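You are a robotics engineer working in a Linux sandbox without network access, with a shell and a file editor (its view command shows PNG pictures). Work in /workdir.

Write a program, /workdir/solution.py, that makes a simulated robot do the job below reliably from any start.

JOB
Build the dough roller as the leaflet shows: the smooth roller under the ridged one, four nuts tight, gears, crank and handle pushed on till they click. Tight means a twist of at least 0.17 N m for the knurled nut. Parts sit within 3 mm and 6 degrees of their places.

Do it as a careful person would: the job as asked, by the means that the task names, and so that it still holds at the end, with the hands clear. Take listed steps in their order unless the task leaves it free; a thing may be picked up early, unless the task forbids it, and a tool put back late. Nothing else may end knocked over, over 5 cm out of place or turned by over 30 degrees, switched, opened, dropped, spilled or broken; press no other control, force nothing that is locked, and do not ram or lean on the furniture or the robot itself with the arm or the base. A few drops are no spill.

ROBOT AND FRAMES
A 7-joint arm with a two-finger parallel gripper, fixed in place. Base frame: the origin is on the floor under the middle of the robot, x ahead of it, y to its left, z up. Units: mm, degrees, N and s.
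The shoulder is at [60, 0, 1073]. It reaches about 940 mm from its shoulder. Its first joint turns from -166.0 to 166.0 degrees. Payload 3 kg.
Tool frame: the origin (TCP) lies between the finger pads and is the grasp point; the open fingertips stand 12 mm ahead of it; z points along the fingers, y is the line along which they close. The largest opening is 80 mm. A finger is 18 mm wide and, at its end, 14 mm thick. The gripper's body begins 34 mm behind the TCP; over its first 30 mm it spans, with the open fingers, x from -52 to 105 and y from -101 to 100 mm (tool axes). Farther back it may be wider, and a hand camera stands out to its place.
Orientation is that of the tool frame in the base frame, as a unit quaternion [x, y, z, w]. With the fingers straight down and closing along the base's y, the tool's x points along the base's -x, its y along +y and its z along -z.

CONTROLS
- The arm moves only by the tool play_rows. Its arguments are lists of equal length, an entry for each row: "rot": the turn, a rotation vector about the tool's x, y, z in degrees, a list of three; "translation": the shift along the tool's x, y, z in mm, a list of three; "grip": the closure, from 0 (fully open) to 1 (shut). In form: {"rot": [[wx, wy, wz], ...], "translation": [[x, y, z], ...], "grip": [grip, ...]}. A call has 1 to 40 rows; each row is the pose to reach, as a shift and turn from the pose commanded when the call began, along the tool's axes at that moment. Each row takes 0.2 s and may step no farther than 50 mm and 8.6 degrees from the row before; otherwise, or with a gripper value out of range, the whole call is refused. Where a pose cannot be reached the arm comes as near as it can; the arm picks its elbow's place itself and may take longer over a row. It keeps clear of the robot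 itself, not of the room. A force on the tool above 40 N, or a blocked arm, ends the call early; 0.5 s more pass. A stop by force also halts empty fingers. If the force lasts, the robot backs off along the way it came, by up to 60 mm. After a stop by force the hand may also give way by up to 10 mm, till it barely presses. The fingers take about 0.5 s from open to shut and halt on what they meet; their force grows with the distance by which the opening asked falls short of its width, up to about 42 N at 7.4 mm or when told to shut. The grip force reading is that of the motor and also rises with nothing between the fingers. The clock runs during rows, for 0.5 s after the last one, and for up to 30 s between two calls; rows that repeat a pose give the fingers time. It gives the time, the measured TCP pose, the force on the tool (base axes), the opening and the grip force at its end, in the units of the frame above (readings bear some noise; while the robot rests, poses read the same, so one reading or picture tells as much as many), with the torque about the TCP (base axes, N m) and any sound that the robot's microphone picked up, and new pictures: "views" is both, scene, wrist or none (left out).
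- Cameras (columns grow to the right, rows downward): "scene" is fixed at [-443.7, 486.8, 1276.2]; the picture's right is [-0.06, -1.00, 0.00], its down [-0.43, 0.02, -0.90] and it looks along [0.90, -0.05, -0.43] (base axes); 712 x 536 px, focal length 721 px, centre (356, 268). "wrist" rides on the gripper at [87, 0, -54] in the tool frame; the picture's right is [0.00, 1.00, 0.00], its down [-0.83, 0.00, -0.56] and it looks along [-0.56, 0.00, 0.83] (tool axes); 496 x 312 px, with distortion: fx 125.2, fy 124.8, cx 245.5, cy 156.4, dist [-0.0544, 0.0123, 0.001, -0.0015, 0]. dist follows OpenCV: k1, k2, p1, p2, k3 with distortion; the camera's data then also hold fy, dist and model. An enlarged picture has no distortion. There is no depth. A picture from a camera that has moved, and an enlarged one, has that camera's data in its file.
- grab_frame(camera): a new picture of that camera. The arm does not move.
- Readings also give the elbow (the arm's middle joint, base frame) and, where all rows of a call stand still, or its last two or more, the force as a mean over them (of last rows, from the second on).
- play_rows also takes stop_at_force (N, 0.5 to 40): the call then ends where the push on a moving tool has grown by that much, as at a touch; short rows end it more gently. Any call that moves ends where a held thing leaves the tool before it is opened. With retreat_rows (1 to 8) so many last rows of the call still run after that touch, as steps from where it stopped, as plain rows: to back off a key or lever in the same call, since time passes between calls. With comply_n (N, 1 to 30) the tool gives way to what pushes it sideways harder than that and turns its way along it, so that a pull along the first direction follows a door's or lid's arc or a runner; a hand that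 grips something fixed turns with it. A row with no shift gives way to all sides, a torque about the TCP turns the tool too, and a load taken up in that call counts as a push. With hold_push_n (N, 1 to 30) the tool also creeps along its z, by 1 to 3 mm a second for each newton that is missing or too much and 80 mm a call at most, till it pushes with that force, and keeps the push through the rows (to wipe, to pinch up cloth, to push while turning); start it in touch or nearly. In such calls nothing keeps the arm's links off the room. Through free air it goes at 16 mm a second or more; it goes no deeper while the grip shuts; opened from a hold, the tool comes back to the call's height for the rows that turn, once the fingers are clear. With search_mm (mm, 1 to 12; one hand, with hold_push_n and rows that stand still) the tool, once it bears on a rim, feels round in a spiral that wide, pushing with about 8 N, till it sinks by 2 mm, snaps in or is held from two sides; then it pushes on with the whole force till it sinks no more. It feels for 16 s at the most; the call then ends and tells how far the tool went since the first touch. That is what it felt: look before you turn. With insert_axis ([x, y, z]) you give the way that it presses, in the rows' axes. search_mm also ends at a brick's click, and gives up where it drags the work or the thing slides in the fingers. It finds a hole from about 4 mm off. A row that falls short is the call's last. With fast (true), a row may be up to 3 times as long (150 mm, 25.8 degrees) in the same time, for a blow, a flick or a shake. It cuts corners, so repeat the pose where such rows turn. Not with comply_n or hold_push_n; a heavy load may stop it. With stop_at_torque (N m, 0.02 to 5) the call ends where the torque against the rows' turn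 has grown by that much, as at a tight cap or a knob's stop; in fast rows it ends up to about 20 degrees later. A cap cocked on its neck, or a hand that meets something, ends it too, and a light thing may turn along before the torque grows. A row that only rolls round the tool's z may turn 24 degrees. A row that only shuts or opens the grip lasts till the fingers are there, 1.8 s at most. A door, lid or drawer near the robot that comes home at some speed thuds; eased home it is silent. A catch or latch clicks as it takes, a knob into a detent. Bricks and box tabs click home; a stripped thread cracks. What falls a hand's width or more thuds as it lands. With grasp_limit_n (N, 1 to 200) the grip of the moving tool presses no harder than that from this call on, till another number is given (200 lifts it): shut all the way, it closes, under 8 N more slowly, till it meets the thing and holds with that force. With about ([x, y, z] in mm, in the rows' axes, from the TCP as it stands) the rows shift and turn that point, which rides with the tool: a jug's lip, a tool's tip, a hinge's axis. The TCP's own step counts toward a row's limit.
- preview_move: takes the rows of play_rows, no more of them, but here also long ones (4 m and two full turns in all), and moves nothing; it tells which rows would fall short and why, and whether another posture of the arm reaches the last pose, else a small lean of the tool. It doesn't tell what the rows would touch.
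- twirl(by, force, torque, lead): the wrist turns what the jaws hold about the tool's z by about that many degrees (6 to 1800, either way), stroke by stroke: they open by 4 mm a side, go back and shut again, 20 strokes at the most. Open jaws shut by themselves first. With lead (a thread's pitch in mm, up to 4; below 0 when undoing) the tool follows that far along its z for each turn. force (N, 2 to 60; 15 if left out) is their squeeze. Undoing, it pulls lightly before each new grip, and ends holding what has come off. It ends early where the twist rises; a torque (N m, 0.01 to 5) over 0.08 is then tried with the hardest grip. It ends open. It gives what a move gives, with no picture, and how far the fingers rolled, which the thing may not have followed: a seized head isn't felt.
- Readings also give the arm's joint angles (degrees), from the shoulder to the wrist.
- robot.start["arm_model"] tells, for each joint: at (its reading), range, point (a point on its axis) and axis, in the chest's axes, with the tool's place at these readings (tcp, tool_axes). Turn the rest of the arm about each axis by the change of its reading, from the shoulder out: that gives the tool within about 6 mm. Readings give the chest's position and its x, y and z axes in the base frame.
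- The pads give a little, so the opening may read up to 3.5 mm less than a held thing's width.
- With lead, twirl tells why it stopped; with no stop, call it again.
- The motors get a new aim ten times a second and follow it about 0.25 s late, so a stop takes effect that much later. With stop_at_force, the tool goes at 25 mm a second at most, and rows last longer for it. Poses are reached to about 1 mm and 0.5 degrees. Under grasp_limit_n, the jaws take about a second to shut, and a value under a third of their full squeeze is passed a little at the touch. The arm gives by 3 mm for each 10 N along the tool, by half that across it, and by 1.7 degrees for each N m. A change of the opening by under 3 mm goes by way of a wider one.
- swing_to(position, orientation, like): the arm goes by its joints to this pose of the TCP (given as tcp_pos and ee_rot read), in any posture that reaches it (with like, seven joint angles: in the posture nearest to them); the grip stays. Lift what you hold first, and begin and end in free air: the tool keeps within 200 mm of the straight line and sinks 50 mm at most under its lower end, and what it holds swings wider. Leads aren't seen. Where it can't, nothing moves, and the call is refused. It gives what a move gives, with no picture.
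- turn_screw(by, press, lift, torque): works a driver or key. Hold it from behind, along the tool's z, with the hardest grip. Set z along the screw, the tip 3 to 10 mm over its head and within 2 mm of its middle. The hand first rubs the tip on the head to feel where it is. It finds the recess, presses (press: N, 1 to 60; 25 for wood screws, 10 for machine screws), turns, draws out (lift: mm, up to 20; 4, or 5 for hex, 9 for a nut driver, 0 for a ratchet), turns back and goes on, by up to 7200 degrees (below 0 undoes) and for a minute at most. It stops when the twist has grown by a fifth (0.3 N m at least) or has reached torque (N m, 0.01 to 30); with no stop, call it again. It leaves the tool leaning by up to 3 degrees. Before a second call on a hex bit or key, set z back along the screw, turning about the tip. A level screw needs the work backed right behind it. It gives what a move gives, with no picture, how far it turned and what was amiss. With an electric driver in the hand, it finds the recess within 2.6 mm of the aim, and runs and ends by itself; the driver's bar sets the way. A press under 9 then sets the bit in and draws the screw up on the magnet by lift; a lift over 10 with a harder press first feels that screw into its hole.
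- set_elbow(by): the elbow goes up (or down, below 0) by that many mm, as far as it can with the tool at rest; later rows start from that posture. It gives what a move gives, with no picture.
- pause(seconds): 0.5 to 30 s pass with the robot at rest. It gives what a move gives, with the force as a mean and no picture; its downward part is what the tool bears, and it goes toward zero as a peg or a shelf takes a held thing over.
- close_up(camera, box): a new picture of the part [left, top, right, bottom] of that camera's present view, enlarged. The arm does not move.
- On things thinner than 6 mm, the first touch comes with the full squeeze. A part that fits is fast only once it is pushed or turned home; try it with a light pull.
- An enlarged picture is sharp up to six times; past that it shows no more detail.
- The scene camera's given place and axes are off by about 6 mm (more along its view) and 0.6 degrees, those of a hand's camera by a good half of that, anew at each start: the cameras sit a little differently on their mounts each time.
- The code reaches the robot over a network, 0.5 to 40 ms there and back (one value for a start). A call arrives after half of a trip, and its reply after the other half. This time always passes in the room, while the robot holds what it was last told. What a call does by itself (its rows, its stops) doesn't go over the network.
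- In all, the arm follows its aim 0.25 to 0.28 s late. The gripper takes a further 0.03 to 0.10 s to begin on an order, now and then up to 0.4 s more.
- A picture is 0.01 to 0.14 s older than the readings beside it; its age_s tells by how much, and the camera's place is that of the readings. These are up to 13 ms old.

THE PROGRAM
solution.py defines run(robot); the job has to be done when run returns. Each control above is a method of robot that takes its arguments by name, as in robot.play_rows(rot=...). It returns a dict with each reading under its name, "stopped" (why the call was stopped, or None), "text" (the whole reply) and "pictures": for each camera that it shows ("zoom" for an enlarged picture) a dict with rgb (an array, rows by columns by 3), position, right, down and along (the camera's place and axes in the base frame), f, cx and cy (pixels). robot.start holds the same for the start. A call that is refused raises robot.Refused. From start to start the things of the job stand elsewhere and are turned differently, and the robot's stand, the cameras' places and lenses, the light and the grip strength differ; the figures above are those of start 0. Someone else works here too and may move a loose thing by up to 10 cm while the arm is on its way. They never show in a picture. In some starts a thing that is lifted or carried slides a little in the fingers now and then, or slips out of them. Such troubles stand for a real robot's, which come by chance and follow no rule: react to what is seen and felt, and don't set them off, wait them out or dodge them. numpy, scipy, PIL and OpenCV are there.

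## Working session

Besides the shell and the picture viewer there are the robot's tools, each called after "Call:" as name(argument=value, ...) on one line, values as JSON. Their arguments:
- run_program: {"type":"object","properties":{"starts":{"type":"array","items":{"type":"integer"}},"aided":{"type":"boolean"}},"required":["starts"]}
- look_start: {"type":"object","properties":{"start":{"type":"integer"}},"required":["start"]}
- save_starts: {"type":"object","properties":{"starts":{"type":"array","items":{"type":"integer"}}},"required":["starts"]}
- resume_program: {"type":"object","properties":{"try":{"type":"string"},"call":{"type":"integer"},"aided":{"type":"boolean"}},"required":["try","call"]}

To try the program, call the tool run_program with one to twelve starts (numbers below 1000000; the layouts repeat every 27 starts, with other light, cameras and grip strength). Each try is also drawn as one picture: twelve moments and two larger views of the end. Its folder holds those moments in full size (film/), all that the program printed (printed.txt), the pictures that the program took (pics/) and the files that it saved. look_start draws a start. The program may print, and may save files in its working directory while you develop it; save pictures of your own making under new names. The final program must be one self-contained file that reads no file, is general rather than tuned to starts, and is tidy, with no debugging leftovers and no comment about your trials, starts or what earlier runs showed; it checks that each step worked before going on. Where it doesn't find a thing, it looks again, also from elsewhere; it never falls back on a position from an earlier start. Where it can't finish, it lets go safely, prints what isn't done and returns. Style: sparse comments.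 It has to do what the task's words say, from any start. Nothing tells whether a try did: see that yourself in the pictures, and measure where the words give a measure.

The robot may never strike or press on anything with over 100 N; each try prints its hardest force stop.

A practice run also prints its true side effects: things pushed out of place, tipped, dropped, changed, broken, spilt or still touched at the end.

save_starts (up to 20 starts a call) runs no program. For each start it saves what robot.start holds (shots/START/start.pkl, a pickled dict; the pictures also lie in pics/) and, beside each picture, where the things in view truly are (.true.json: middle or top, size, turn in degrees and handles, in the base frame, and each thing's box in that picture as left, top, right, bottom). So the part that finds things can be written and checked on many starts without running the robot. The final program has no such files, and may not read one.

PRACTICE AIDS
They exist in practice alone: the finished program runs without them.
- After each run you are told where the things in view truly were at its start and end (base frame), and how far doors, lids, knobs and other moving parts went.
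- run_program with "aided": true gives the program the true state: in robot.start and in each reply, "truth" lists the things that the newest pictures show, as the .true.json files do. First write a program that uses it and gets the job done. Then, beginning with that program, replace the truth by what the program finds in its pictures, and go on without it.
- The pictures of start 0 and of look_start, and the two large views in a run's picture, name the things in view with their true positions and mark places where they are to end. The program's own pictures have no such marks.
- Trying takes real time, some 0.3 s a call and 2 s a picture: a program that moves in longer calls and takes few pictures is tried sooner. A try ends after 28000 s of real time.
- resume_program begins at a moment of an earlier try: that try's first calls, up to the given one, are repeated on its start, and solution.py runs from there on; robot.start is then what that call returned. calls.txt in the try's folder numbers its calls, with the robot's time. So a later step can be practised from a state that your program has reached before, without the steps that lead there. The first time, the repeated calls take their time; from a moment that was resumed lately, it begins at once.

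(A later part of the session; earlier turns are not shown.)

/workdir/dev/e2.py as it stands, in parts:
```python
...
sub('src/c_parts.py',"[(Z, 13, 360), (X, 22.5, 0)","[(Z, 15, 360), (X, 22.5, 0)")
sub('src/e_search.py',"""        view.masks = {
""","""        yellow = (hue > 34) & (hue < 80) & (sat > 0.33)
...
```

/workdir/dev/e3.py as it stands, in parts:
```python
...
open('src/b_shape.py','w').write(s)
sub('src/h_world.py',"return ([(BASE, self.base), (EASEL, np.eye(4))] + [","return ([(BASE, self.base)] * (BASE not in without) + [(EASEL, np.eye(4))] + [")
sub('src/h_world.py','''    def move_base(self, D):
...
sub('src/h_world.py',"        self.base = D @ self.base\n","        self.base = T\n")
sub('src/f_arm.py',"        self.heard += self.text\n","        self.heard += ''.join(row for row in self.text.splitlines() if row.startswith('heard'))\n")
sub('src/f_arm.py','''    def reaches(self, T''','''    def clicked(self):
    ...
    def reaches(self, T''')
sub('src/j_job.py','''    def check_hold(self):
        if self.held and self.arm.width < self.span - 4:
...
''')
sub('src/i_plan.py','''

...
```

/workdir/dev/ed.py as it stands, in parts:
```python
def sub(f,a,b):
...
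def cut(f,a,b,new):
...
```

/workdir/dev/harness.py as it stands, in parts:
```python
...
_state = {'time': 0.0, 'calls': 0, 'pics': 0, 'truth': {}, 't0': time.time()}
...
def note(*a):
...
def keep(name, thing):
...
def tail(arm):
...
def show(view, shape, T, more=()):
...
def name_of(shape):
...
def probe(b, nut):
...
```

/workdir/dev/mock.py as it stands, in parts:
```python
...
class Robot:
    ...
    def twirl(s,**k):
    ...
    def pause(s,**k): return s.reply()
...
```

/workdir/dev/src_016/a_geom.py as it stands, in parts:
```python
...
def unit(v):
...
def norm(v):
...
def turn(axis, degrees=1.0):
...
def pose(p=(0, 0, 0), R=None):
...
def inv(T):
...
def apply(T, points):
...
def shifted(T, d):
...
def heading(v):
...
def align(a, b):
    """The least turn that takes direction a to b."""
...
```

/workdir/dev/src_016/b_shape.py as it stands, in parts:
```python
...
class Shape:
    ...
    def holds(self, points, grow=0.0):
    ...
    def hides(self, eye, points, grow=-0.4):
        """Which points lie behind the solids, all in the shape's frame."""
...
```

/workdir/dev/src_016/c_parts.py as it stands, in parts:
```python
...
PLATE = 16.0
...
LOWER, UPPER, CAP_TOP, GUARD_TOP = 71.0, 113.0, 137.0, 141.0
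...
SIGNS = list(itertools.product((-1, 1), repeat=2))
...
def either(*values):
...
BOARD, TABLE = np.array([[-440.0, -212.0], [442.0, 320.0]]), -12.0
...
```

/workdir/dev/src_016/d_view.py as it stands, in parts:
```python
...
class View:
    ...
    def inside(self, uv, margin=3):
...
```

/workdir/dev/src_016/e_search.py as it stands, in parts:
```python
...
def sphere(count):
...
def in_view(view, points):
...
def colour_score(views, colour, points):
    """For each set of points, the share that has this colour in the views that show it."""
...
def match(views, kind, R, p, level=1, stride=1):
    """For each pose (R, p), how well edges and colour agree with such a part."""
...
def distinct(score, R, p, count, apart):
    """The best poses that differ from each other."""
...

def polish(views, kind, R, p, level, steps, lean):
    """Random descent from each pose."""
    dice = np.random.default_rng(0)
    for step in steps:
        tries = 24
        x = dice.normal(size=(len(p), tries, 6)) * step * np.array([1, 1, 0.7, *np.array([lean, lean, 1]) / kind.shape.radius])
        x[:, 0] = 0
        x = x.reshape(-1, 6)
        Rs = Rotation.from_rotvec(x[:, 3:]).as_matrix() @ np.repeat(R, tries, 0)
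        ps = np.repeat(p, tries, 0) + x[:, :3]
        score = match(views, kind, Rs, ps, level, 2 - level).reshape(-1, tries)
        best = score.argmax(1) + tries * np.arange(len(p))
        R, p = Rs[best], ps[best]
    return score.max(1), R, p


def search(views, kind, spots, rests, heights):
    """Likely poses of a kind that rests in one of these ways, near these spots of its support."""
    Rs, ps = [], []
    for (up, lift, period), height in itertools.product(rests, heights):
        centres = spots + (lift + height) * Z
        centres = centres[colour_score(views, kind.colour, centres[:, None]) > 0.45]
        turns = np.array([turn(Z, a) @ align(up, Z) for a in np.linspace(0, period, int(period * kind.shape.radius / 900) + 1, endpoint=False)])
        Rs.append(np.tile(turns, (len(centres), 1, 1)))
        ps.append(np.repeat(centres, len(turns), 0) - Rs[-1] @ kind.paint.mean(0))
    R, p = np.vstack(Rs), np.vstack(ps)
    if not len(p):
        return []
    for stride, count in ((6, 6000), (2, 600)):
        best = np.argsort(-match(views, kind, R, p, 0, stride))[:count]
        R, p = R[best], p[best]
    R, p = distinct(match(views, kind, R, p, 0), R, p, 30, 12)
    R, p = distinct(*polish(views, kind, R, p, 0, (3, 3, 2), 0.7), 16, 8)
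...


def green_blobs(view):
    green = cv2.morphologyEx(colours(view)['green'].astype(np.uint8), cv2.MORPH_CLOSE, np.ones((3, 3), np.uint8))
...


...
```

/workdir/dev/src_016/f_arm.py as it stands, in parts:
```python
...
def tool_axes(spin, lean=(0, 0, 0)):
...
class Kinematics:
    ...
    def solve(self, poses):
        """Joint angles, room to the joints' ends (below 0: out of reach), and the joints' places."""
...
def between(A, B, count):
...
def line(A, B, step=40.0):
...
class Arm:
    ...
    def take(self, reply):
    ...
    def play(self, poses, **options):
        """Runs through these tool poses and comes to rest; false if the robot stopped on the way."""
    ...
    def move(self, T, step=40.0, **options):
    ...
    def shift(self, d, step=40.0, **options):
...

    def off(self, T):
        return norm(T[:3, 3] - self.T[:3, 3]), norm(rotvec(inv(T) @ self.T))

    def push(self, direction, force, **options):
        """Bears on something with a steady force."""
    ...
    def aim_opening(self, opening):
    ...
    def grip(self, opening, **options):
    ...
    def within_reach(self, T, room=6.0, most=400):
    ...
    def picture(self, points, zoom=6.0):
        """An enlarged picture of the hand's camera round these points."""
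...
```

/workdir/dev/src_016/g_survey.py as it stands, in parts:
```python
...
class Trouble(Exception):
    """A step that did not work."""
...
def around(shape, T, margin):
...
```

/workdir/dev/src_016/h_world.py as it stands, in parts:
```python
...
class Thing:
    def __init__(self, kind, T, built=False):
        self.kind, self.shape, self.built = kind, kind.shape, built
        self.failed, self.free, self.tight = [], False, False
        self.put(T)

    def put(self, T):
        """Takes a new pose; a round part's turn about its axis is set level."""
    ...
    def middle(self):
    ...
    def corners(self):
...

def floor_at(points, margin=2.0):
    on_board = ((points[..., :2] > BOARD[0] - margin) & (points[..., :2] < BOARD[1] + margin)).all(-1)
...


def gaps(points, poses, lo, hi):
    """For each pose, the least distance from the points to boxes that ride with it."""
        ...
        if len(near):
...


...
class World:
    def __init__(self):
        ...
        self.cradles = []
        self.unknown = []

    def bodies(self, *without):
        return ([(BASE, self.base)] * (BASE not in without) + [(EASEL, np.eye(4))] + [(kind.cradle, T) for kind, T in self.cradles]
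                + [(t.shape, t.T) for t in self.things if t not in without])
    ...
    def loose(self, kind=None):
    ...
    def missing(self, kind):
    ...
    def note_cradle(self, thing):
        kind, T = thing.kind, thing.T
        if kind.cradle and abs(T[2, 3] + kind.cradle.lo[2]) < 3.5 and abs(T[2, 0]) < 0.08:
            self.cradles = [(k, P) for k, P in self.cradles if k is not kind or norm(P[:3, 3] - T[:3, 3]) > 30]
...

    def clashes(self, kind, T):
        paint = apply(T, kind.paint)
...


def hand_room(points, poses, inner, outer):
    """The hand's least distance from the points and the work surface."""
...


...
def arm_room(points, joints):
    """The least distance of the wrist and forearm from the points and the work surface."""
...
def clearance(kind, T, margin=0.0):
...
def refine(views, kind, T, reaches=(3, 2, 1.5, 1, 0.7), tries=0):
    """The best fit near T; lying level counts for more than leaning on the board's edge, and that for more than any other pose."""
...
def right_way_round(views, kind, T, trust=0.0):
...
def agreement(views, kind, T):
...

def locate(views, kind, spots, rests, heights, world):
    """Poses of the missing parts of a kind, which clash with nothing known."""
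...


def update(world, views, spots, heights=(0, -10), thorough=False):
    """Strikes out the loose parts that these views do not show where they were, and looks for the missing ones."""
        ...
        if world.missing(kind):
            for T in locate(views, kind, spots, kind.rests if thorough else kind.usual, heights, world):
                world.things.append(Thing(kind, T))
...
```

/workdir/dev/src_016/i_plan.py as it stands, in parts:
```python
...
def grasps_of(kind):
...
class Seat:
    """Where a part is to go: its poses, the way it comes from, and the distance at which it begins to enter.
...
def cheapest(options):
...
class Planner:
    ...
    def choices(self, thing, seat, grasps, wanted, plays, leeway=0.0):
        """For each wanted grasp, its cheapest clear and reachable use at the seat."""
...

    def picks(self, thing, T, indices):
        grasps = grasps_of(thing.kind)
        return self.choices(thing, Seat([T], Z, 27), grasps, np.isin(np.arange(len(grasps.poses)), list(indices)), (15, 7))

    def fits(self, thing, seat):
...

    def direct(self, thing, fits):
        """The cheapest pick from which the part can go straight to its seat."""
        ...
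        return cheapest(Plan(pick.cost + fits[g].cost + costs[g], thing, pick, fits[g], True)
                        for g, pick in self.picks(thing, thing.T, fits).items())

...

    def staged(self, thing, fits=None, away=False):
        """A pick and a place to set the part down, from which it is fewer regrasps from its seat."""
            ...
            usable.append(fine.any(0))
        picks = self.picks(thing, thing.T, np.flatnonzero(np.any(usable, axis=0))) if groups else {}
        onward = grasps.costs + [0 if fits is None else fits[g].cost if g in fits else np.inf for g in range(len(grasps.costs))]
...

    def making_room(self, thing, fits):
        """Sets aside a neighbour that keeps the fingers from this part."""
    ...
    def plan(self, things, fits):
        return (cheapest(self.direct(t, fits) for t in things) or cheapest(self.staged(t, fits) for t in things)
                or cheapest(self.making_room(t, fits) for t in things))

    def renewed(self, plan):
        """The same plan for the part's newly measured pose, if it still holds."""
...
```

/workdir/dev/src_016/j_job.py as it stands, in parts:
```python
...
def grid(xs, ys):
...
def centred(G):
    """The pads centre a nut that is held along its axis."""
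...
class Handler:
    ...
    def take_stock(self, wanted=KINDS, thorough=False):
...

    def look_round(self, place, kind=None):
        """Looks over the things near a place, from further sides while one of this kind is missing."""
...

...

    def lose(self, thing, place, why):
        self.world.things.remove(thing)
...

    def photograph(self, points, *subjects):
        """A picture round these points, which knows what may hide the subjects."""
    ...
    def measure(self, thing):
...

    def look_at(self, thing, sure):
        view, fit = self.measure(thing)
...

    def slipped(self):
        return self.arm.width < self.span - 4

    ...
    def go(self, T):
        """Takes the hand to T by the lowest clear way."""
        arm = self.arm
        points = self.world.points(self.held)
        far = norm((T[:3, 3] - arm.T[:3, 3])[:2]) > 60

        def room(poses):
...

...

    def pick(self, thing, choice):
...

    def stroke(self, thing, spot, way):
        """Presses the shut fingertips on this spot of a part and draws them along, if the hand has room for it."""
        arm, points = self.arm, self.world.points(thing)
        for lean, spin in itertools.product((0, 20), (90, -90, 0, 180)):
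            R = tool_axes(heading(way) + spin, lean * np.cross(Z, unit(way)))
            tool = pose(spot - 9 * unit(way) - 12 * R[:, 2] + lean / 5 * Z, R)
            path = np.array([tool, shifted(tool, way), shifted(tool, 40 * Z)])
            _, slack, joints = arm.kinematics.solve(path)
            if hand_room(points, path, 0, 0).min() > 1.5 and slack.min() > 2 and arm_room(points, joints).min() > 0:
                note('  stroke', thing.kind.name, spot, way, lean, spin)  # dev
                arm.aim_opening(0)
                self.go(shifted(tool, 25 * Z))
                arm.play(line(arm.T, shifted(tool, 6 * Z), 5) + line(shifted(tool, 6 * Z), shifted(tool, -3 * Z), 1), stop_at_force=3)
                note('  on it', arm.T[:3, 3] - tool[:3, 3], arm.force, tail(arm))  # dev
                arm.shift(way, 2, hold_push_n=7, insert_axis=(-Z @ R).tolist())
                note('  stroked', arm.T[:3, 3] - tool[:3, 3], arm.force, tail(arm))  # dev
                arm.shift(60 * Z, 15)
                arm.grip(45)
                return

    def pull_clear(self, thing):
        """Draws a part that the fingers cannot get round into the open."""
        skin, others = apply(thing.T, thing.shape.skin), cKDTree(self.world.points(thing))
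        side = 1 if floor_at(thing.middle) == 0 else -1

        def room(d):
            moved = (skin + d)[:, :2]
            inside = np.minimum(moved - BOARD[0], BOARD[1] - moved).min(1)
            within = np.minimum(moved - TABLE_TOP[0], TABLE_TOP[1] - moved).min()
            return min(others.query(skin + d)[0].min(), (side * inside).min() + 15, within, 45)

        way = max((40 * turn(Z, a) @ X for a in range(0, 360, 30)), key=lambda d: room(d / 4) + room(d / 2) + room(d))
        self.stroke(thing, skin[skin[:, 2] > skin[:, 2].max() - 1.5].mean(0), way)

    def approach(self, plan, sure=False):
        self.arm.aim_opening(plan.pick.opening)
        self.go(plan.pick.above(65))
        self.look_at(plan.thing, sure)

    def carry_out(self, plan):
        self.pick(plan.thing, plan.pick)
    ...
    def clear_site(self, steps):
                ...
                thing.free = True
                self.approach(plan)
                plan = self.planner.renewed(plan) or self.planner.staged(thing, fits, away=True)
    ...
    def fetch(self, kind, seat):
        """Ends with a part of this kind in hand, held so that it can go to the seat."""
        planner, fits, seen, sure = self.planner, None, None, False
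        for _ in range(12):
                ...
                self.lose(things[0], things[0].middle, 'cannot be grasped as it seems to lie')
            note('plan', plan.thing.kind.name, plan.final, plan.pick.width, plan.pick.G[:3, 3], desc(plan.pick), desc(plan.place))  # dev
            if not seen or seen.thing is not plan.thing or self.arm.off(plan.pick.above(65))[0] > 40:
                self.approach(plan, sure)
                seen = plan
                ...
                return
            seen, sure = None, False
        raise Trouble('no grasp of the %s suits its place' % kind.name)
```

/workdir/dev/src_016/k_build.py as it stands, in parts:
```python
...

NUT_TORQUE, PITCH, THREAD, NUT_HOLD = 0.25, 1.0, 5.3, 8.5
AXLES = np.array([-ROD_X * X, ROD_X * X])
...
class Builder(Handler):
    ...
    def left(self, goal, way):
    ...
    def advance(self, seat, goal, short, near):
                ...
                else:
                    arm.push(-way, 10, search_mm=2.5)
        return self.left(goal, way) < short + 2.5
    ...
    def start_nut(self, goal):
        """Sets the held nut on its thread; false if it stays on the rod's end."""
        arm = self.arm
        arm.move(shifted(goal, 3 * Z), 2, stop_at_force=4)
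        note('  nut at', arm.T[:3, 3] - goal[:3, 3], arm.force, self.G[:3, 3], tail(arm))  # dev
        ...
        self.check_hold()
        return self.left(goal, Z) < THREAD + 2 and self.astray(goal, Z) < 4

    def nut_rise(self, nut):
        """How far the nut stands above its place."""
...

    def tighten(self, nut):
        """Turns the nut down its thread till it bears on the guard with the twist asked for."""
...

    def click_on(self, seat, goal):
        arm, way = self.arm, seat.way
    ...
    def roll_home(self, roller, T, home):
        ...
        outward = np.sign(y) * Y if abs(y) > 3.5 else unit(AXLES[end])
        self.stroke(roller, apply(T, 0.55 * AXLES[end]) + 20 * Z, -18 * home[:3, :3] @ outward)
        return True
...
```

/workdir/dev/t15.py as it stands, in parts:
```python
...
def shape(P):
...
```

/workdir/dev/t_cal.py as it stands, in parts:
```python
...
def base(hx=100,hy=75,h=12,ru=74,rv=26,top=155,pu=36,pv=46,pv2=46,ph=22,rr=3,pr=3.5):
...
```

```bash
cd /workdir/dev; cat > e17.py <<'E'
from ed import *
# search
cut('src/e_search.py','def search(views','def green_blobs','''def inside(bodies, points, grow):
    """For each set of points, the largest share that lies within one of the bodies."""
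    return np.max([shape.holds(apply(inv(T), points), grow).mean(-1) for shape, T in bodies] + [np.zeros(points.shape[:-2])], axis=0)


def search(views, kind, spots, rests, heights, bodies=()):
    """Likely poses of a kind that rests in one of these ways, near these spots of its support and outside the bodies."""
    Rs, ps = [], []
    for (up, lift, period), height in itertools.product(rests, heights):
        centres = spots + (lift + height) * Z
        centres = centres[colour_score(views, kind.colour, centres[:, None]) > 0.45]
        centres = centres[inside(bodies, centres[:, None], 3.0) == 0]
        turns = np.array([turn(Z, a) @ align(up, Z) for a in np.linspace(0, period, int(period * kind.shape.radius / 900) + 1, endpoint=False)])
        Rs.append(np.tile(turns, (len(centres), 1, 1)))
        ps.append(np.repeat(centres, len(turns), 0) - Rs[-1] @ kind.paint.mean(0))
    R, p = np.vstack(Rs), np.vstack(ps)
    if not len(p):
        return []
    for stride, count in ((6, 6000), (2, 600)):
        best = np.argsort(-match(views, kind, R, p, 0, stride))[:count]
        R, p = R[best], p[best]
    R, p = distinct(match(views, kind, R, p, 0), R, p, 30, 12)
    for level, steps, count in ((0, (3, 3, 2), 16), (1, (2, 2, 1.5, 1), 10)):
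        score, R, p = polish(views, kind, R, p, level, steps)
        R, p = distinct(score - (inside(bodies, kind.paint @ R.transpose(0, 2, 1) + p[:, None], 1.0) > 0.15), R, p, count, 8)
    return [pose(a, b) for a, b in zip(p, R)]


''')
sub('src/e_search.py','def polish(views, kind, R, p, level, steps, lean):','def polish(views, kind, R, p, level, steps):')
sub('src/e_search.py','*np.array([lean, lean, 1])','*np.array([0.7, 0.7, 1])')
# world
sub('src/h_world.py','''        self.failed, self.free, self.tight = [], False, False
''','''        self.failed = []
        self.untouched = self.examined = self.free = self.tight = False
''')
sub('src/h_world.py','''        self.unknown = []

    def bodies''','''        self.unknown = []
        self.phantoms = []

    def bodies''')
cut('src/h_world.py','    def clashes(self','def hand_room','''    def taken(self, kind):
        """The bodies within which no further part of this kind can lie."""
        return [(shape, T) for shape, T in self.bodies() if shape is not kind.cradle] + [(t.shape, t.T) for t in self.phantoms if t.kind is kind]

    def place(self, thing, T):
        """Takes a measured pose for a loose part, and strikes out its doubles."""
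        thing.put(T)
        for other in self.loose(thing.kind):
            if other is not thing and inside([(thing.shape, thing.T)], apply(other.T, thing.kind.paint), 1.0) > 0.15:
                self.things.remove(other)


''')
cut('src/h_world.py','def locate(views','def update(','''def in_line(views, kind, T, P):
    """Whether a part at P would account for the colour that is seen at T."""
    paint, back = apply(T, kind.paint), inv(P)
    shares = [kind.shape.hides(apply(back, v.eye), apply(back, 2 * paint - v.eye), 2.0).mean() for v in views if in_view(v, paint)[1].any()]
    return bool(shares) and np.mean(shares) > 0.6 or inside([(kind.shape, P)], paint, 2.0) > 0


def locate(views, kind, spots, rests, heights, world, close=None):
    """The fits of the missing parts of a kind, which clash with nothing known; close views may decide among them."""
    found, taken = [], world.taken(kind)
    for T in search(views, kind, spots, rests, heights, taken):
        fit = refine(close, kind, T, (4, 3, 2, 1.5, 1, 0.7), 4) if close else refine(views, kind, T, (3, 2, 1.5, 1))
        agreed = agreement(views, kind, fit.T)
        clear = clearance(kind, fit.T, -8).min() > -4 and inside(taken, apply(fit.T, kind.paint), 1.0) <= 0.15
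        if clear and fit.share > (0.38 if agreed > 0.3 else 0.45) and agreed > 0.22:
            found.append((fit.share + agreed, fit))
    chosen = []
    for merit, fit in sorted(found, key=lambda f: -f[0]):
        if len(chosen) < world.missing(kind) and not any(in_line(views, kind, fit.T, f.T) for f in chosen):
            note('  found', kind.name, merit, fit.share, fit.T[:3, 3], fit.T[2, :3])  # dev
            fit.T = right_way_round(close or views, kind, fit.T)
            chosen.append(fit)
    return chosen


''')
cut('src/h_world.py','            for T in locate(views, kind, spots, kind.rests if','','''            for fit in locate(views, kind, spots, kind.rests if thorough else kind.usual, heights, world):
                world.things.append(Thing(kind, fit.T))
                world.things[-1].untouched = not thorough
                world.note_cradle(world.things[-1])
''')
sub('src/h_world.py','''        kind, T = thing.kind, thing.T
        if kind.cradle and abs(''','''        """A part that has not been handled tells where its cradle stands."""
        kind, T = thing.kind, thing.T
        if thing.untouched and kind.cradle and abs(''')
# handler
cut('src/j_job.py','    def look_round(','    def lose(','''    def vantages(self, place):
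        """Takes the hand over a place, facing three ways in turn."""
        self.arm.aim_opening(80)
        outward = heading(place - self.arm.kinematics.shoulder)
        for spin in (outward, outward + 90, outward - 90):
            self.go(self.arm.within_reach(pose(place * [1, 0.7, 0] + 260 * Z, tool_axes(spin))))
            yield turn(Z, spin)

    def look_round(self, place, kind=None):
        """Looks over the things near a place, from further sides while one of this kind is missing."""
        place = np.array([*place[:2], 0.0])
        spots, views = grid(place[0] + np.array([-170, 170]), place[1] + np.array([-170, 170])), []
        heights = (0, -10) + (PLATE, 92, GUARD_TOP) * (norm(place - self.world.base[:3, 3]) < 200)
        for R in self.vantages(place):
            views += [self.arm.picture([place + R @ [ahead + 110 * a, 170 * b, 20] for a, b in SIGNS]) for ahead in (-70, 70)]
            keep('round%d' % _state['calls'], dict(views=views, place=place))  # dev
            update(self.world, views, spots, heights, True)
            if not kind or not self.world.missing(kind):
                return

    def examine(self, thing):
        """Finds from three sides how a part lies, tilted or not; false if it is not there."""
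        world, kind, place, views, close = self.world, thing.kind, thing.middle, [], []
        for R in self.vantages(place):
            views.append(self.arm.picture([place + R @ [100 * a, 160 * b, 0] for a, b in SIGNS]))
            close.append(self.photograph(around(kind.shape, thing.T, 30), thing))
        keep('exam%d' % _state['calls'], dict(views=views, close=close, T=thing.T, kind=kind.name, bodies=[(name_of(s), T) for s, T in world.bodies(thing)]))  # dev
        world.things.remove(thing)
        tilts = [(up, (kind.paint.mean(0) - kind.shape.corners) .dot(up).max(), 360) for up in sphere(60)]
        spots, heights = grid(*place[:2, None] + [-42, 43]), {-10, 0, round(thing.corners[:, 2].min(), -1)}
        fits = [f for rests in (kind.rests, tilts) for f in locate(views, kind, spots, rests, heights, world, close)[:1]]
        fit = max(fits, key=lambda f: f.share + 0.06 * (f is fits[0]), default=None)
        note('examined', kind.name, [f.share for f in fits], fit and fit.T[:3, 3] - thing.T[:3, 3], fit and fit.T[2, :3])  # dev
        if not fit or fit.share < kind.sharp - 0.15:
            world.phantoms.append(thing)
            return False
        show(close[0], kind.shape, fit.T)  # dev
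        world.things.append(thing)
        world.place(thing, fit.T)
        thing.examined = True
        return True

    def find(self, kind):
        """Looks for a lost part: round the place where it last was, then everywhere."""
        world, place, known = self.world, self.last_seen.pop(kind, None), self.world.loose(kind)
        for near in [True, True] * (place is not None) + [False, False] * (not known):
            if near:
                self.look_round(place, kind)
            else:
                self.take_stock([kind], True)
            if any([self.examine(t) for t in world.loose(kind) if t not in known]):
                return
        world.phantoms = []
        if not world.loose(kind):
            raise Trouble('the %s was not found' % kind.name)

''')
sub('src/j_job.py','kind.shape.corners) .dot(up).max()','kind.shape.corners).dot(up).max()')
cut('src/j_job.py','    def look_at(self','    def slipped','''    def look_at(self, thing):
        view, fit = self.measure(thing)
        if fit.share < (0.45 if thing.examined else thing.kind.sharp) or fit.paint < 0.5 and fit.share < 0.8:
            self.lose(thing, thing.middle, 'is not where it was')
        self.world.place(thing, right_way_round([view], thing.kind, fit.T, 1.5))
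        self.world.note_cradle(thing)

''')
sub('src/j_job.py','''        arm = self.arm
        arm.aim_opening(choice.opening)
        above = choice.above(45)''','''        arm = self.arm
        arm.aim_opening(choice.opening)
        thing.untouched = thing.examined = False
        above = choice.above(45)''')
cut('src/j_job.py','    def stroke(self','    def carry_out','''    def stroke(self, thing, spot, way):
        """Presses the shut fingertips on this spot of a part and draws them along; false if they do not get onto it."""
        arm, points = self.arm, self.world.points(thing)
        outward = unit(np.cross(spot - arm.kinematics.shoulder, Z))
        for lean, spin in itertools.product((0 * Z, 20 * unit(np.cross(Z, way)), 25 * outward, 40 * outward), (90, -90, 0, 180)):
            R = tool_axes(heading(way) + spin, lean)
            tips = np.array([(9 * a, 14 * b, 12) for a, b in SIGNS]) @ R.T
            tool = pose(spot - tips[tips[:, 2] < tips[:, 2].min() + 1].mean(0), R)
            path = np.array([tool, shifted(tool, way), shifted(tool, 40 * Z)])
            _, slack, joints = arm.kinematics.solve(path)
            if hand_room(points, path, 0, 0).min() > 1.5 and slack.min() > 2 and arm_room(points, joints).min() > 0:
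                note('  stroke', thing.kind.name, spot, way, lean, spin)  # dev
                arm.aim_opening(0)
                self.go(shifted(tool, 25 * Z))
                met = not arm.play(line(arm.T, shifted(tool, 6 * Z), 5) + line(shifted(tool, 6 * Z), shifted(tool, -4 * Z), 1), stop_at_force=3)
                note('  on it', arm.T[:3, 3] - tool[:3, 3], arm.force, tail(arm))  # dev
                if met:
                    arm.shift(way, 2, hold_push_n=7, insert_axis=(-Z @ R).tolist())
                    note('  stroked', arm.T[:3, 3] - tool[:3, 3], arm.force, tail(arm))  # dev
                arm.shift(60 * Z, 15)
                arm.grip(45)
                return met
        return False

    def pull_clear(self, thing):
        """Draws a part toward the open and into reach; one on the table only along the board's edge."""
        skin, others = apply(thing.T, thing.shape.skin), cKDTree(self.world.points(thing))
        beside = off_board(thing.middle)

        def merit(d):
            edge = 30 - 5 * abs(off_board(thing.middle + d) - beside) if beside > 0 else 15 - off_board(skin + d).max()
            far = max(norm((thing.middle + d - self.arm.kinematics.shoulder)[:2]) - 740, 0)
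            return min(others.query(skin + d)[0].min(), edge, 45) - far

        way = max((50 * turn(Z, a) @ X for a in range(0, 360, 30)), key=lambda d: merit(d / 4) + merit(d / 2) + merit(d))
        if not self.stroke(thing, skin[skin[:, 2] > skin[:, 2].max() - 1.5].mean(0), way):
            self.lose(thing, thing.middle, 'cannot be grasped as it lies')
        thing.put(shifted(thing.T, 0.6 * way))
        thing.untouched = False

    def approach(self, plan):
        self.arm.aim_opening(plan.pick.opening)
        self.go(plan.pick.above(65))
        self.look_at(plan.thing)

''')
cut('src/j_job.py','        planner, fits, seen, sure =','            note(\'plan\'','''        planner, fits, seen = self.planner, None, None
        for _ in range(14):
            if not self.world.loose(kind) or kind in self.last_seen:
                self.find(kind)
            things = self.world.loose(kind)
            fits = fits or planner.fits(things[0], seat)
            plan = seen and (seen.thing.kind is kind and planner.direct(seen.thing, fits) or planner.renewed(seen)) or planner.plan(things, fits)
            if not plan:
                if things[0].examined:
                    self.pull_clear(things[0])
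                if not self.examine(things[0]):
                    self.last_seen[kind] = things[0].middle
                seen = None
                continue
''')
sub('src/j_job.py','self.approach(plan, sure)','self.approach(plan)')
sub('src/j_job.py','seen, sure = None, False','seen = None')
cut('src/h_world.py','def floor_at(','def gaps(','''def off_board(points):
    return np.maximum(BOARD[0] - points[..., :2], points[..., :2] - BOARD[1]).max(-1)


def floor_at(points, margin=2.0):
    return np.where(off_board(points) < margin, 0.0, TABLE)


''')
sub('src/k_build.py','''        self.stroke(roller, apply(T, 0.55 * AXLES[end]) + 20 * Z, -18 * home[:3, :3] @ outward)''','''        way = -18 * home[:3, :3] @ outward
        self.stroke(roller, apply(T, 0.55 * AXLES[end]) + 20 * Z - way / 2, way)''')
# planner
sub('src/i_plan.py','''    def picks(self, thing, T, indices):
        grasps = grasps_of(thing.kind)
        return self.choices(thing, Seat([T], Z, 27), grasps, np.isin(np.arange(len(grasps.poses)), list(indices)), (15, 7))
''','''    def picks(self, thing, T, indices, skew=0):
        """With a skew, the hand comes turned by so many degrees, and the closing fingers turn the part."""
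        grasps = grasps_of(thing.kind)
        wanted = np.isin(np.arange(len(grasps.poses)), list(indices))
        if not skew:
            return self.choices(thing, Seat([T], Z, 27), grasps, wanted, (15, 7))
        skin, turned = apply(T, thing.shape.skin), pose(T[:3, 3], turn(Z, skew) @ T[:3, :3])
        return {g: c for g, c in self.choices(thing, Seat([turned], Z, 27), grasps, wanted, (36, 24)).items()
                if hand_room(skin, np.array([c.tool, c.above(20)]), c.opening, c.opening).min() > 2}
''')
sub('src/i_plan.py','def direct(self, thing, fits):','def direct(self, thing, fits, skew=0):')
sub('src/i_plan.py','self.picks(thing, thing.T, fits).items())','self.picks(thing, thing.T, fits, skew).items())')
sub('src/i_plan.py','def staged(self, thing, fits=None, away=False):','def staged(self, thing, fits=None, away=False, skew=0):')
sub('src/i_plan.py','np.flatnonzero(np.any(usable, axis=0))) if groups','np.flatnonzero(np.any(usable, axis=0)), skew) if groups')
sub('src/i_plan.py','''                or cheapest(self.making_room(t, fits) for t in things))
''','''                or cheapest(self.making_room(t, fits) for t in things)
                or cheapest(self.staged(t, fits, skew=skew) for t in things if t.kind.axis is None for skew in either(10, 18)))
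''')
sub('src/i_plan.py','def direct(self, thing, fits, skew=0):','def direct(self, thing, fits):')
sub('src/i_plan.py','self.picks(thing, thing.T, fits, skew).items())','self.picks(thing, thing.T, fits).items())')
# nuts
sub('src/k_build.py','NUT_TORQUE, PITCH, THREAD, NUT_HOLD = 0.25, 1.0, 5.3, 8.5','TIGHT, PITCH, THREAD, NUT_HOLD = 0.17, 1.0, 5.3, 8.5')
sub('src/k_build.py','false if it stays on the rod\'s end."""','false if it stays on the rod\'s end or slides past."""')
sub('src/k_build.py','arm.move(shifted(goal, 3 * Z), 2, stop_at_force=4)','arm.move(shifted(goal, 1.5 * Z), 1.3, stop_at_force=4)')
sub('src/k_build.py','return self.left(goal, Z) < THREAD + 2 and','return abs(self.left(goal, Z) - THREAD) < 2 and')
cut('src/k_build.py','    def tighten(self','    def click_on','''    def cinch(self):
        """Turns the nut with the hardest grip till the pads ride up its ribs; false if it does not bear the twist."""
        arm, twists, widths, tight = self.arm, [], [], False
        arm.roll(min(-60 - arm.q[6], 0))
        arm.grip(0)
        arm.roll(48, 3)
        while not tight and len(widths) < 36:
            arm.roll(3)
            twists.append(arm.twist(4))
            widths.append(arm.width)
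            tight = arm.width > min(widths) + 0.6 and np.convolve(twists[-5:], (0.5, 0.5)).max() > TIGHT + 0.02
        note('  cinch', tight, arm.q[6], np.array(twists), np.array(widths))  # dev
        arm.grip(34)
        return tight

    def tighten(self, nut):
        """Turns the nut down its thread till it bears on the guard; one that only spins is lifted off again."""
        arm = self.arm
        if norm(arm.T[:3, 3] - nut.middle) > 25:
            arm.aim_opening(34)
            self.go(pose(nut.middle + 45 * Z, tool_axes(heading(nut.middle - arm.kinematics.shoulder))))
            arm.move(pose(nut.middle + (self.nut_rise(nut) + NUT_HOLD) * Z, arm.T[:3, :3]), 4, stop_at_force=6)
        for calls in range(5):
            arm.take(arm.robot.twirl(by=1800, lead=PITCH, torque=TIGHT))
            note('  twirl', arm.T[:3, 3] - nut.middle, arm.force, arm.width, arm.q[6], tail(arm))  # dev
            arm.aim_opening(34)
            twisted, rise = 'torque asked' in arm.text, self.nut_rise(nut)
            arm.shift((nut.middle[2] + rise + NUT_HOLD - arm.T[2, 3]) * Z, stop_at_force=6)
            nut.tight = rise < 2.5 and (twisted or calls > 2) and self.cinch()
            if nut.tight:
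                probe(self, nut)  # dev
                return arm.shift(50 * Z, 15)
        arm.grip(0)
        G, span = centred(inv(shifted(nut.T, rise * Z)) @ arm.T), arm.width
        if arm.shift(25 * Z, 2, stop_at_force=8):
            nut.built, self.held, self.G, self.span = False, nut, G, span
        else:
            arm.grip(34)
        arm.shift(40 * Z, 15)
        raise Trouble('a nut did not get tight')

''')
sub('src/f_arm.py','''    def off(self, T):''','''    def roll(self, degrees, step=8.0):
        return self.play(between(self.T, self.T @ pose(R=turn(Z, degrees)), int(abs(degrees) / step) + 1))

    def twist(self, readings):
        """The mean torque on the resting tool about the upright."""
        return np.mean([self.robot.pause(seconds=0.5)['moment'][2] for _ in range(readings)])

    def off(self, T):''')
sub('src/k_build.py','arm.push(-way, 10, search_mm=2.5)','arm.push(-way, 8, search_mm=2.5)')
E
python e17.py; grep -n "sure\b\|clashes" src/*.py; sed -n 1,88p src/a_geom.py | grep -A8 "def rotvec\|def turn\|def apply\|def unit"
```

```text
src/f_arm.py:125:                                                  grip=[self.closure] * len(rows), **options)):
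src/f_arm.py:152:        self.closure = float(np.clip(1 - opening / 80, 0, 1))
src/j_job.py:115:    def measure(self, thing):
src/j_job.py:124:        view, fit = self.measure(thing)
src/j_job.py:163:            lo, hi = jaw_boxes(0, max(arm.width, 80 * (1 - arm.closure)))
src/j_job.py:164:            least = hand_room(points, poses, 0, max(arm.width, 80 * (1 - arm.closure)))
def unit(v):
    v = np.asarray(v, float)
    return v / np.maximum(np.linalg.norm(v, axis=-1, keepdims=True), 1e-12)


def norm(v):
    return float(np.linalg.norm(v))


def turn(axis, degrees=1.0):
    return cv2.Rodrigues(np.asarray(axis, float) * np.radians(degrees))[0]


def rotvec(R):
    return Rotation.from_matrix(R[:3, :3]).as_rotvec(degrees=True)


def pose(p=(0, 0, 0), R=None):
    T = np.eye(4)
    T[:3, 3] = p
    if R is not None:
        T[:3, :3] = R
--
def apply(T, points):
    return np.asarray(points, float) @ T[:3, :3].T + T[:3, 3]


def shifted(T, d):
    T = np.array(T)
    T[..., :3, 3] += d
    return T
```

```bash
cd /workdir/dev; ls; wc -l src/*; cat build.py; cat harness.py
```

```text
L
N
NX
build.py
e1.py
e17.py
e2.py
e3.py
ed.py
harness.py
ld.py
lib.py
mkthings.py
mock.py
mont.py
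mount2.npy
src
src_014
src_015
src_016
t1.py
t10.py
t11.py
t12.py
t13.py
t14.py
t15.py
t16.py
t17.py
t18.py
t19.py
t2.py
t20.py
t21.py
t22.py
t23.py
t3.py
t4.py
t5.py
t6.py
t7.py
t8.py
t9.py
t_base.py
t_cal.py
t_cal2.py
t_cal3.py
t_col.py
t_cool.py
t_find.py
t_hand.py
t_joint.py
t_leaf.py
t_meas.py
t_noise.py
t_plan.py
t_rect.py
t_search.py
t_stat.py
tab.py
tw.py
vv.py
x_base.py
x_conf.py
x_nut.py
x_phys.py
x_run.py
x_settle.py
x_survey.py
    88 src/a_geom.py
   141 src/b_shape.py
   166 src/c_parts.py
   164 src/d_view.py
   233 src/e_search.py
   237 src/f_arm.py
   109 src/g_survey.py
   253 src/h_world.py
   287 src/i_plan.py
   322 src/j_job.py
   358 src/k_build.py
  2358 total
import glob,sys,re
src=''.join(open(f).read().rstrip('\n')+'\n\n\n' for f in sorted(glob.glob('/workdir/dev/src/*.py')))
if len(sys.argv)>1:
    src=src.replace('def run(robot)','def real_run(robot)')+open('/workdir/dev/harness.py').read()+'\n\n'+''.join(open(a).read()+'\n\n' for a in sys.argv[1:])
else:
    src=''.join(l for l in src.splitlines(True) if not l.rstrip().endswith('# dev')).rstrip('\n')+'\n'
compile(src,'solution.py','exec')
open('/workdir/solution.py','w').write(src); print(src.count('\n'),'lines')
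# ---- development harness (not part of the final program)
import pickle, time, traceback, os
np.set_printoptions(precision=2, suppress=True, linewidth=200)
_state = {'time': 0.0, 'calls': 0, 'pics': 0, 'truth': {}, 't0': time.time()}


def _fmt(a):
    if isinstance(a, (float, np.floating)):
        return '%.2f' % a
    if isinstance(a, (tuple, list)):
        return '(' + ' '.join(map(_fmt, a)) + ')'
    return str(a)


def note(*a):
    with open('log.txt', 'a') as f:
        f.write('[%d %.0f %.0f] ' % (_state['calls'], _state['time'], time.time() - _state['t0']) + ' '.join(map(_fmt, a)) + '\n')


def keep(name, thing):
    with open(name + '.pkl', 'wb') as f:
        pickle.dump(_plain(thing), f)


def _plain(t):
    if isinstance(t, View):
        return {'view': {k: v for k, v in t.__dict__.items() if k in ('rgb', 'height', 'width', 'given', 'focal', 'centre', 'dist', 'T', 'eye', 'to_camera', 'hand', 'cast')}}
    if isinstance(t, (list, tuple)):
        return [_plain(a) for a in t]
    if isinstance(t, dict):
        return {k: _plain(v) for k, v in t.items()}
    return t


class Recorder:
    def __init__(self, robot):
        self._robot = robot
        self.start, self.Refused = robot.start, robot.Refused
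        _state['start_truth'] = robot.start.get('truth')

    def __getattr__(self, name):
        def call(**kw):
            r = getattr(self._robot, name)(**kw)
            _state['calls'] += 1
            _state['time'] = r.get('time_s', _state['time'])
            if r.get('truth'):
                _state['truth'] = r['truth']
            with open('texts.txt', 'a') as f:
                short = {k: (v if k not in ('rot', 'translation', 'grip') else (len(v), np.round(v[-1], 2).tolist())) for k, v in kw.items()}
                f.write('#%d %s %s\n%s\n' % (_state['calls'], name, short, r.get('text', '')[:900] if name not in ('close_up', 'grab_frame') else ''))
            return r
        return call


DEV = {'variant': 0, 'skip': ()}


def dev_steps(steps):
    return [s for i, s in enumerate(steps) if i not in DEV['skip']]


def tail(arm):
    keys = ('time_s', 'tcp_pos', 'ee_rot', 'wrist_force', 'moment', 'grip_', 'joint', 'elbow', 'chest', 'mean force', 'stops so')
    return ' | '.join(l for l in arm.text.splitlines() if l and not l.startswith(keys))


def run(robot):
    try:
        configure(int(os.getcwd().split('start')[-1]))
        real_run(Recorder(robot))
    except Exception:
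        note(traceback.format_exc())
        print(traceback.format_exc()[-300:])


def desc(c):
    t = c.tool
    return 'c%.1f tilt%.0f lean(%+.1f %+.1f) spin%.0f z%.0f op%.0f sh%.0f |' % (c.cost, angle(t[:3, 2], -Z), t[0, 2], t[1, 2], spin_of(t), t[2, 3], c.opening, c.short)


def show(view, shape, T, more=()):
    im = cv2.resize(np.ascontiguousarray(view.rgb[..., ::-1]), None, fx=2, fy=2, interpolation=cv2.INTER_CUBIC)
    for shape, T in [(shape, T), *more]:
        for u, v in (seen_edges(view, shape, view.to_camera @ T)[1] + .5) * 2 - .5:
            cv2.circle(im, (int(round(u * 8)), int(round(v * 8))), 12, (255, 0, 255), -1, cv2.LINE_AA, 3)
    cv2.imwrite('v%04d.jpg' % _state['calls'], im)
    keep('v%04d' % _state['calls'], dict(view=view, T=T, blockers=[(name_of(s), P, g) for s, P, g in view.blockers[1:]]))


def name_of(shape):
    names = {id(BASE): 'BASE', id(EASEL): 'EASEL', **{id(k.shape): k.name for k in KINDS}, **{id(k.cradle): k.name + '/c' for k in KINDS}}
    return names[id(shape)]


def spoil(kind, goal):
    s = DEV.pop('spoil', None) if kind is SMOOTH else None
    return pose(s[:3]) @ pose(goal[:3, 3], turn(Z, s[3])) @ pose(-goal[:3, 3]) @ goal if s else goal


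def probe(b, nut):
    if not DEV.get('probe'):
        return False
    sign = DEV['probe'].pop(0)
    arm = b.arm
    arm.grip(0)
    T0, out = arm.T, []
    for k in range(16):
        arm.play([arm.T @ pose(R=turn(Z, sign * 1.5))])
        out.append((rotvec(inv(T0) @ arm.T)[2], arm.reply['moment'][2]))
        if abs(out[-1][1]) > 0.33 or 'crack' in arm.heard:
            break
    note('PROBE', sign, out, arm.heard)
    arm.grip(34)
    return True
```

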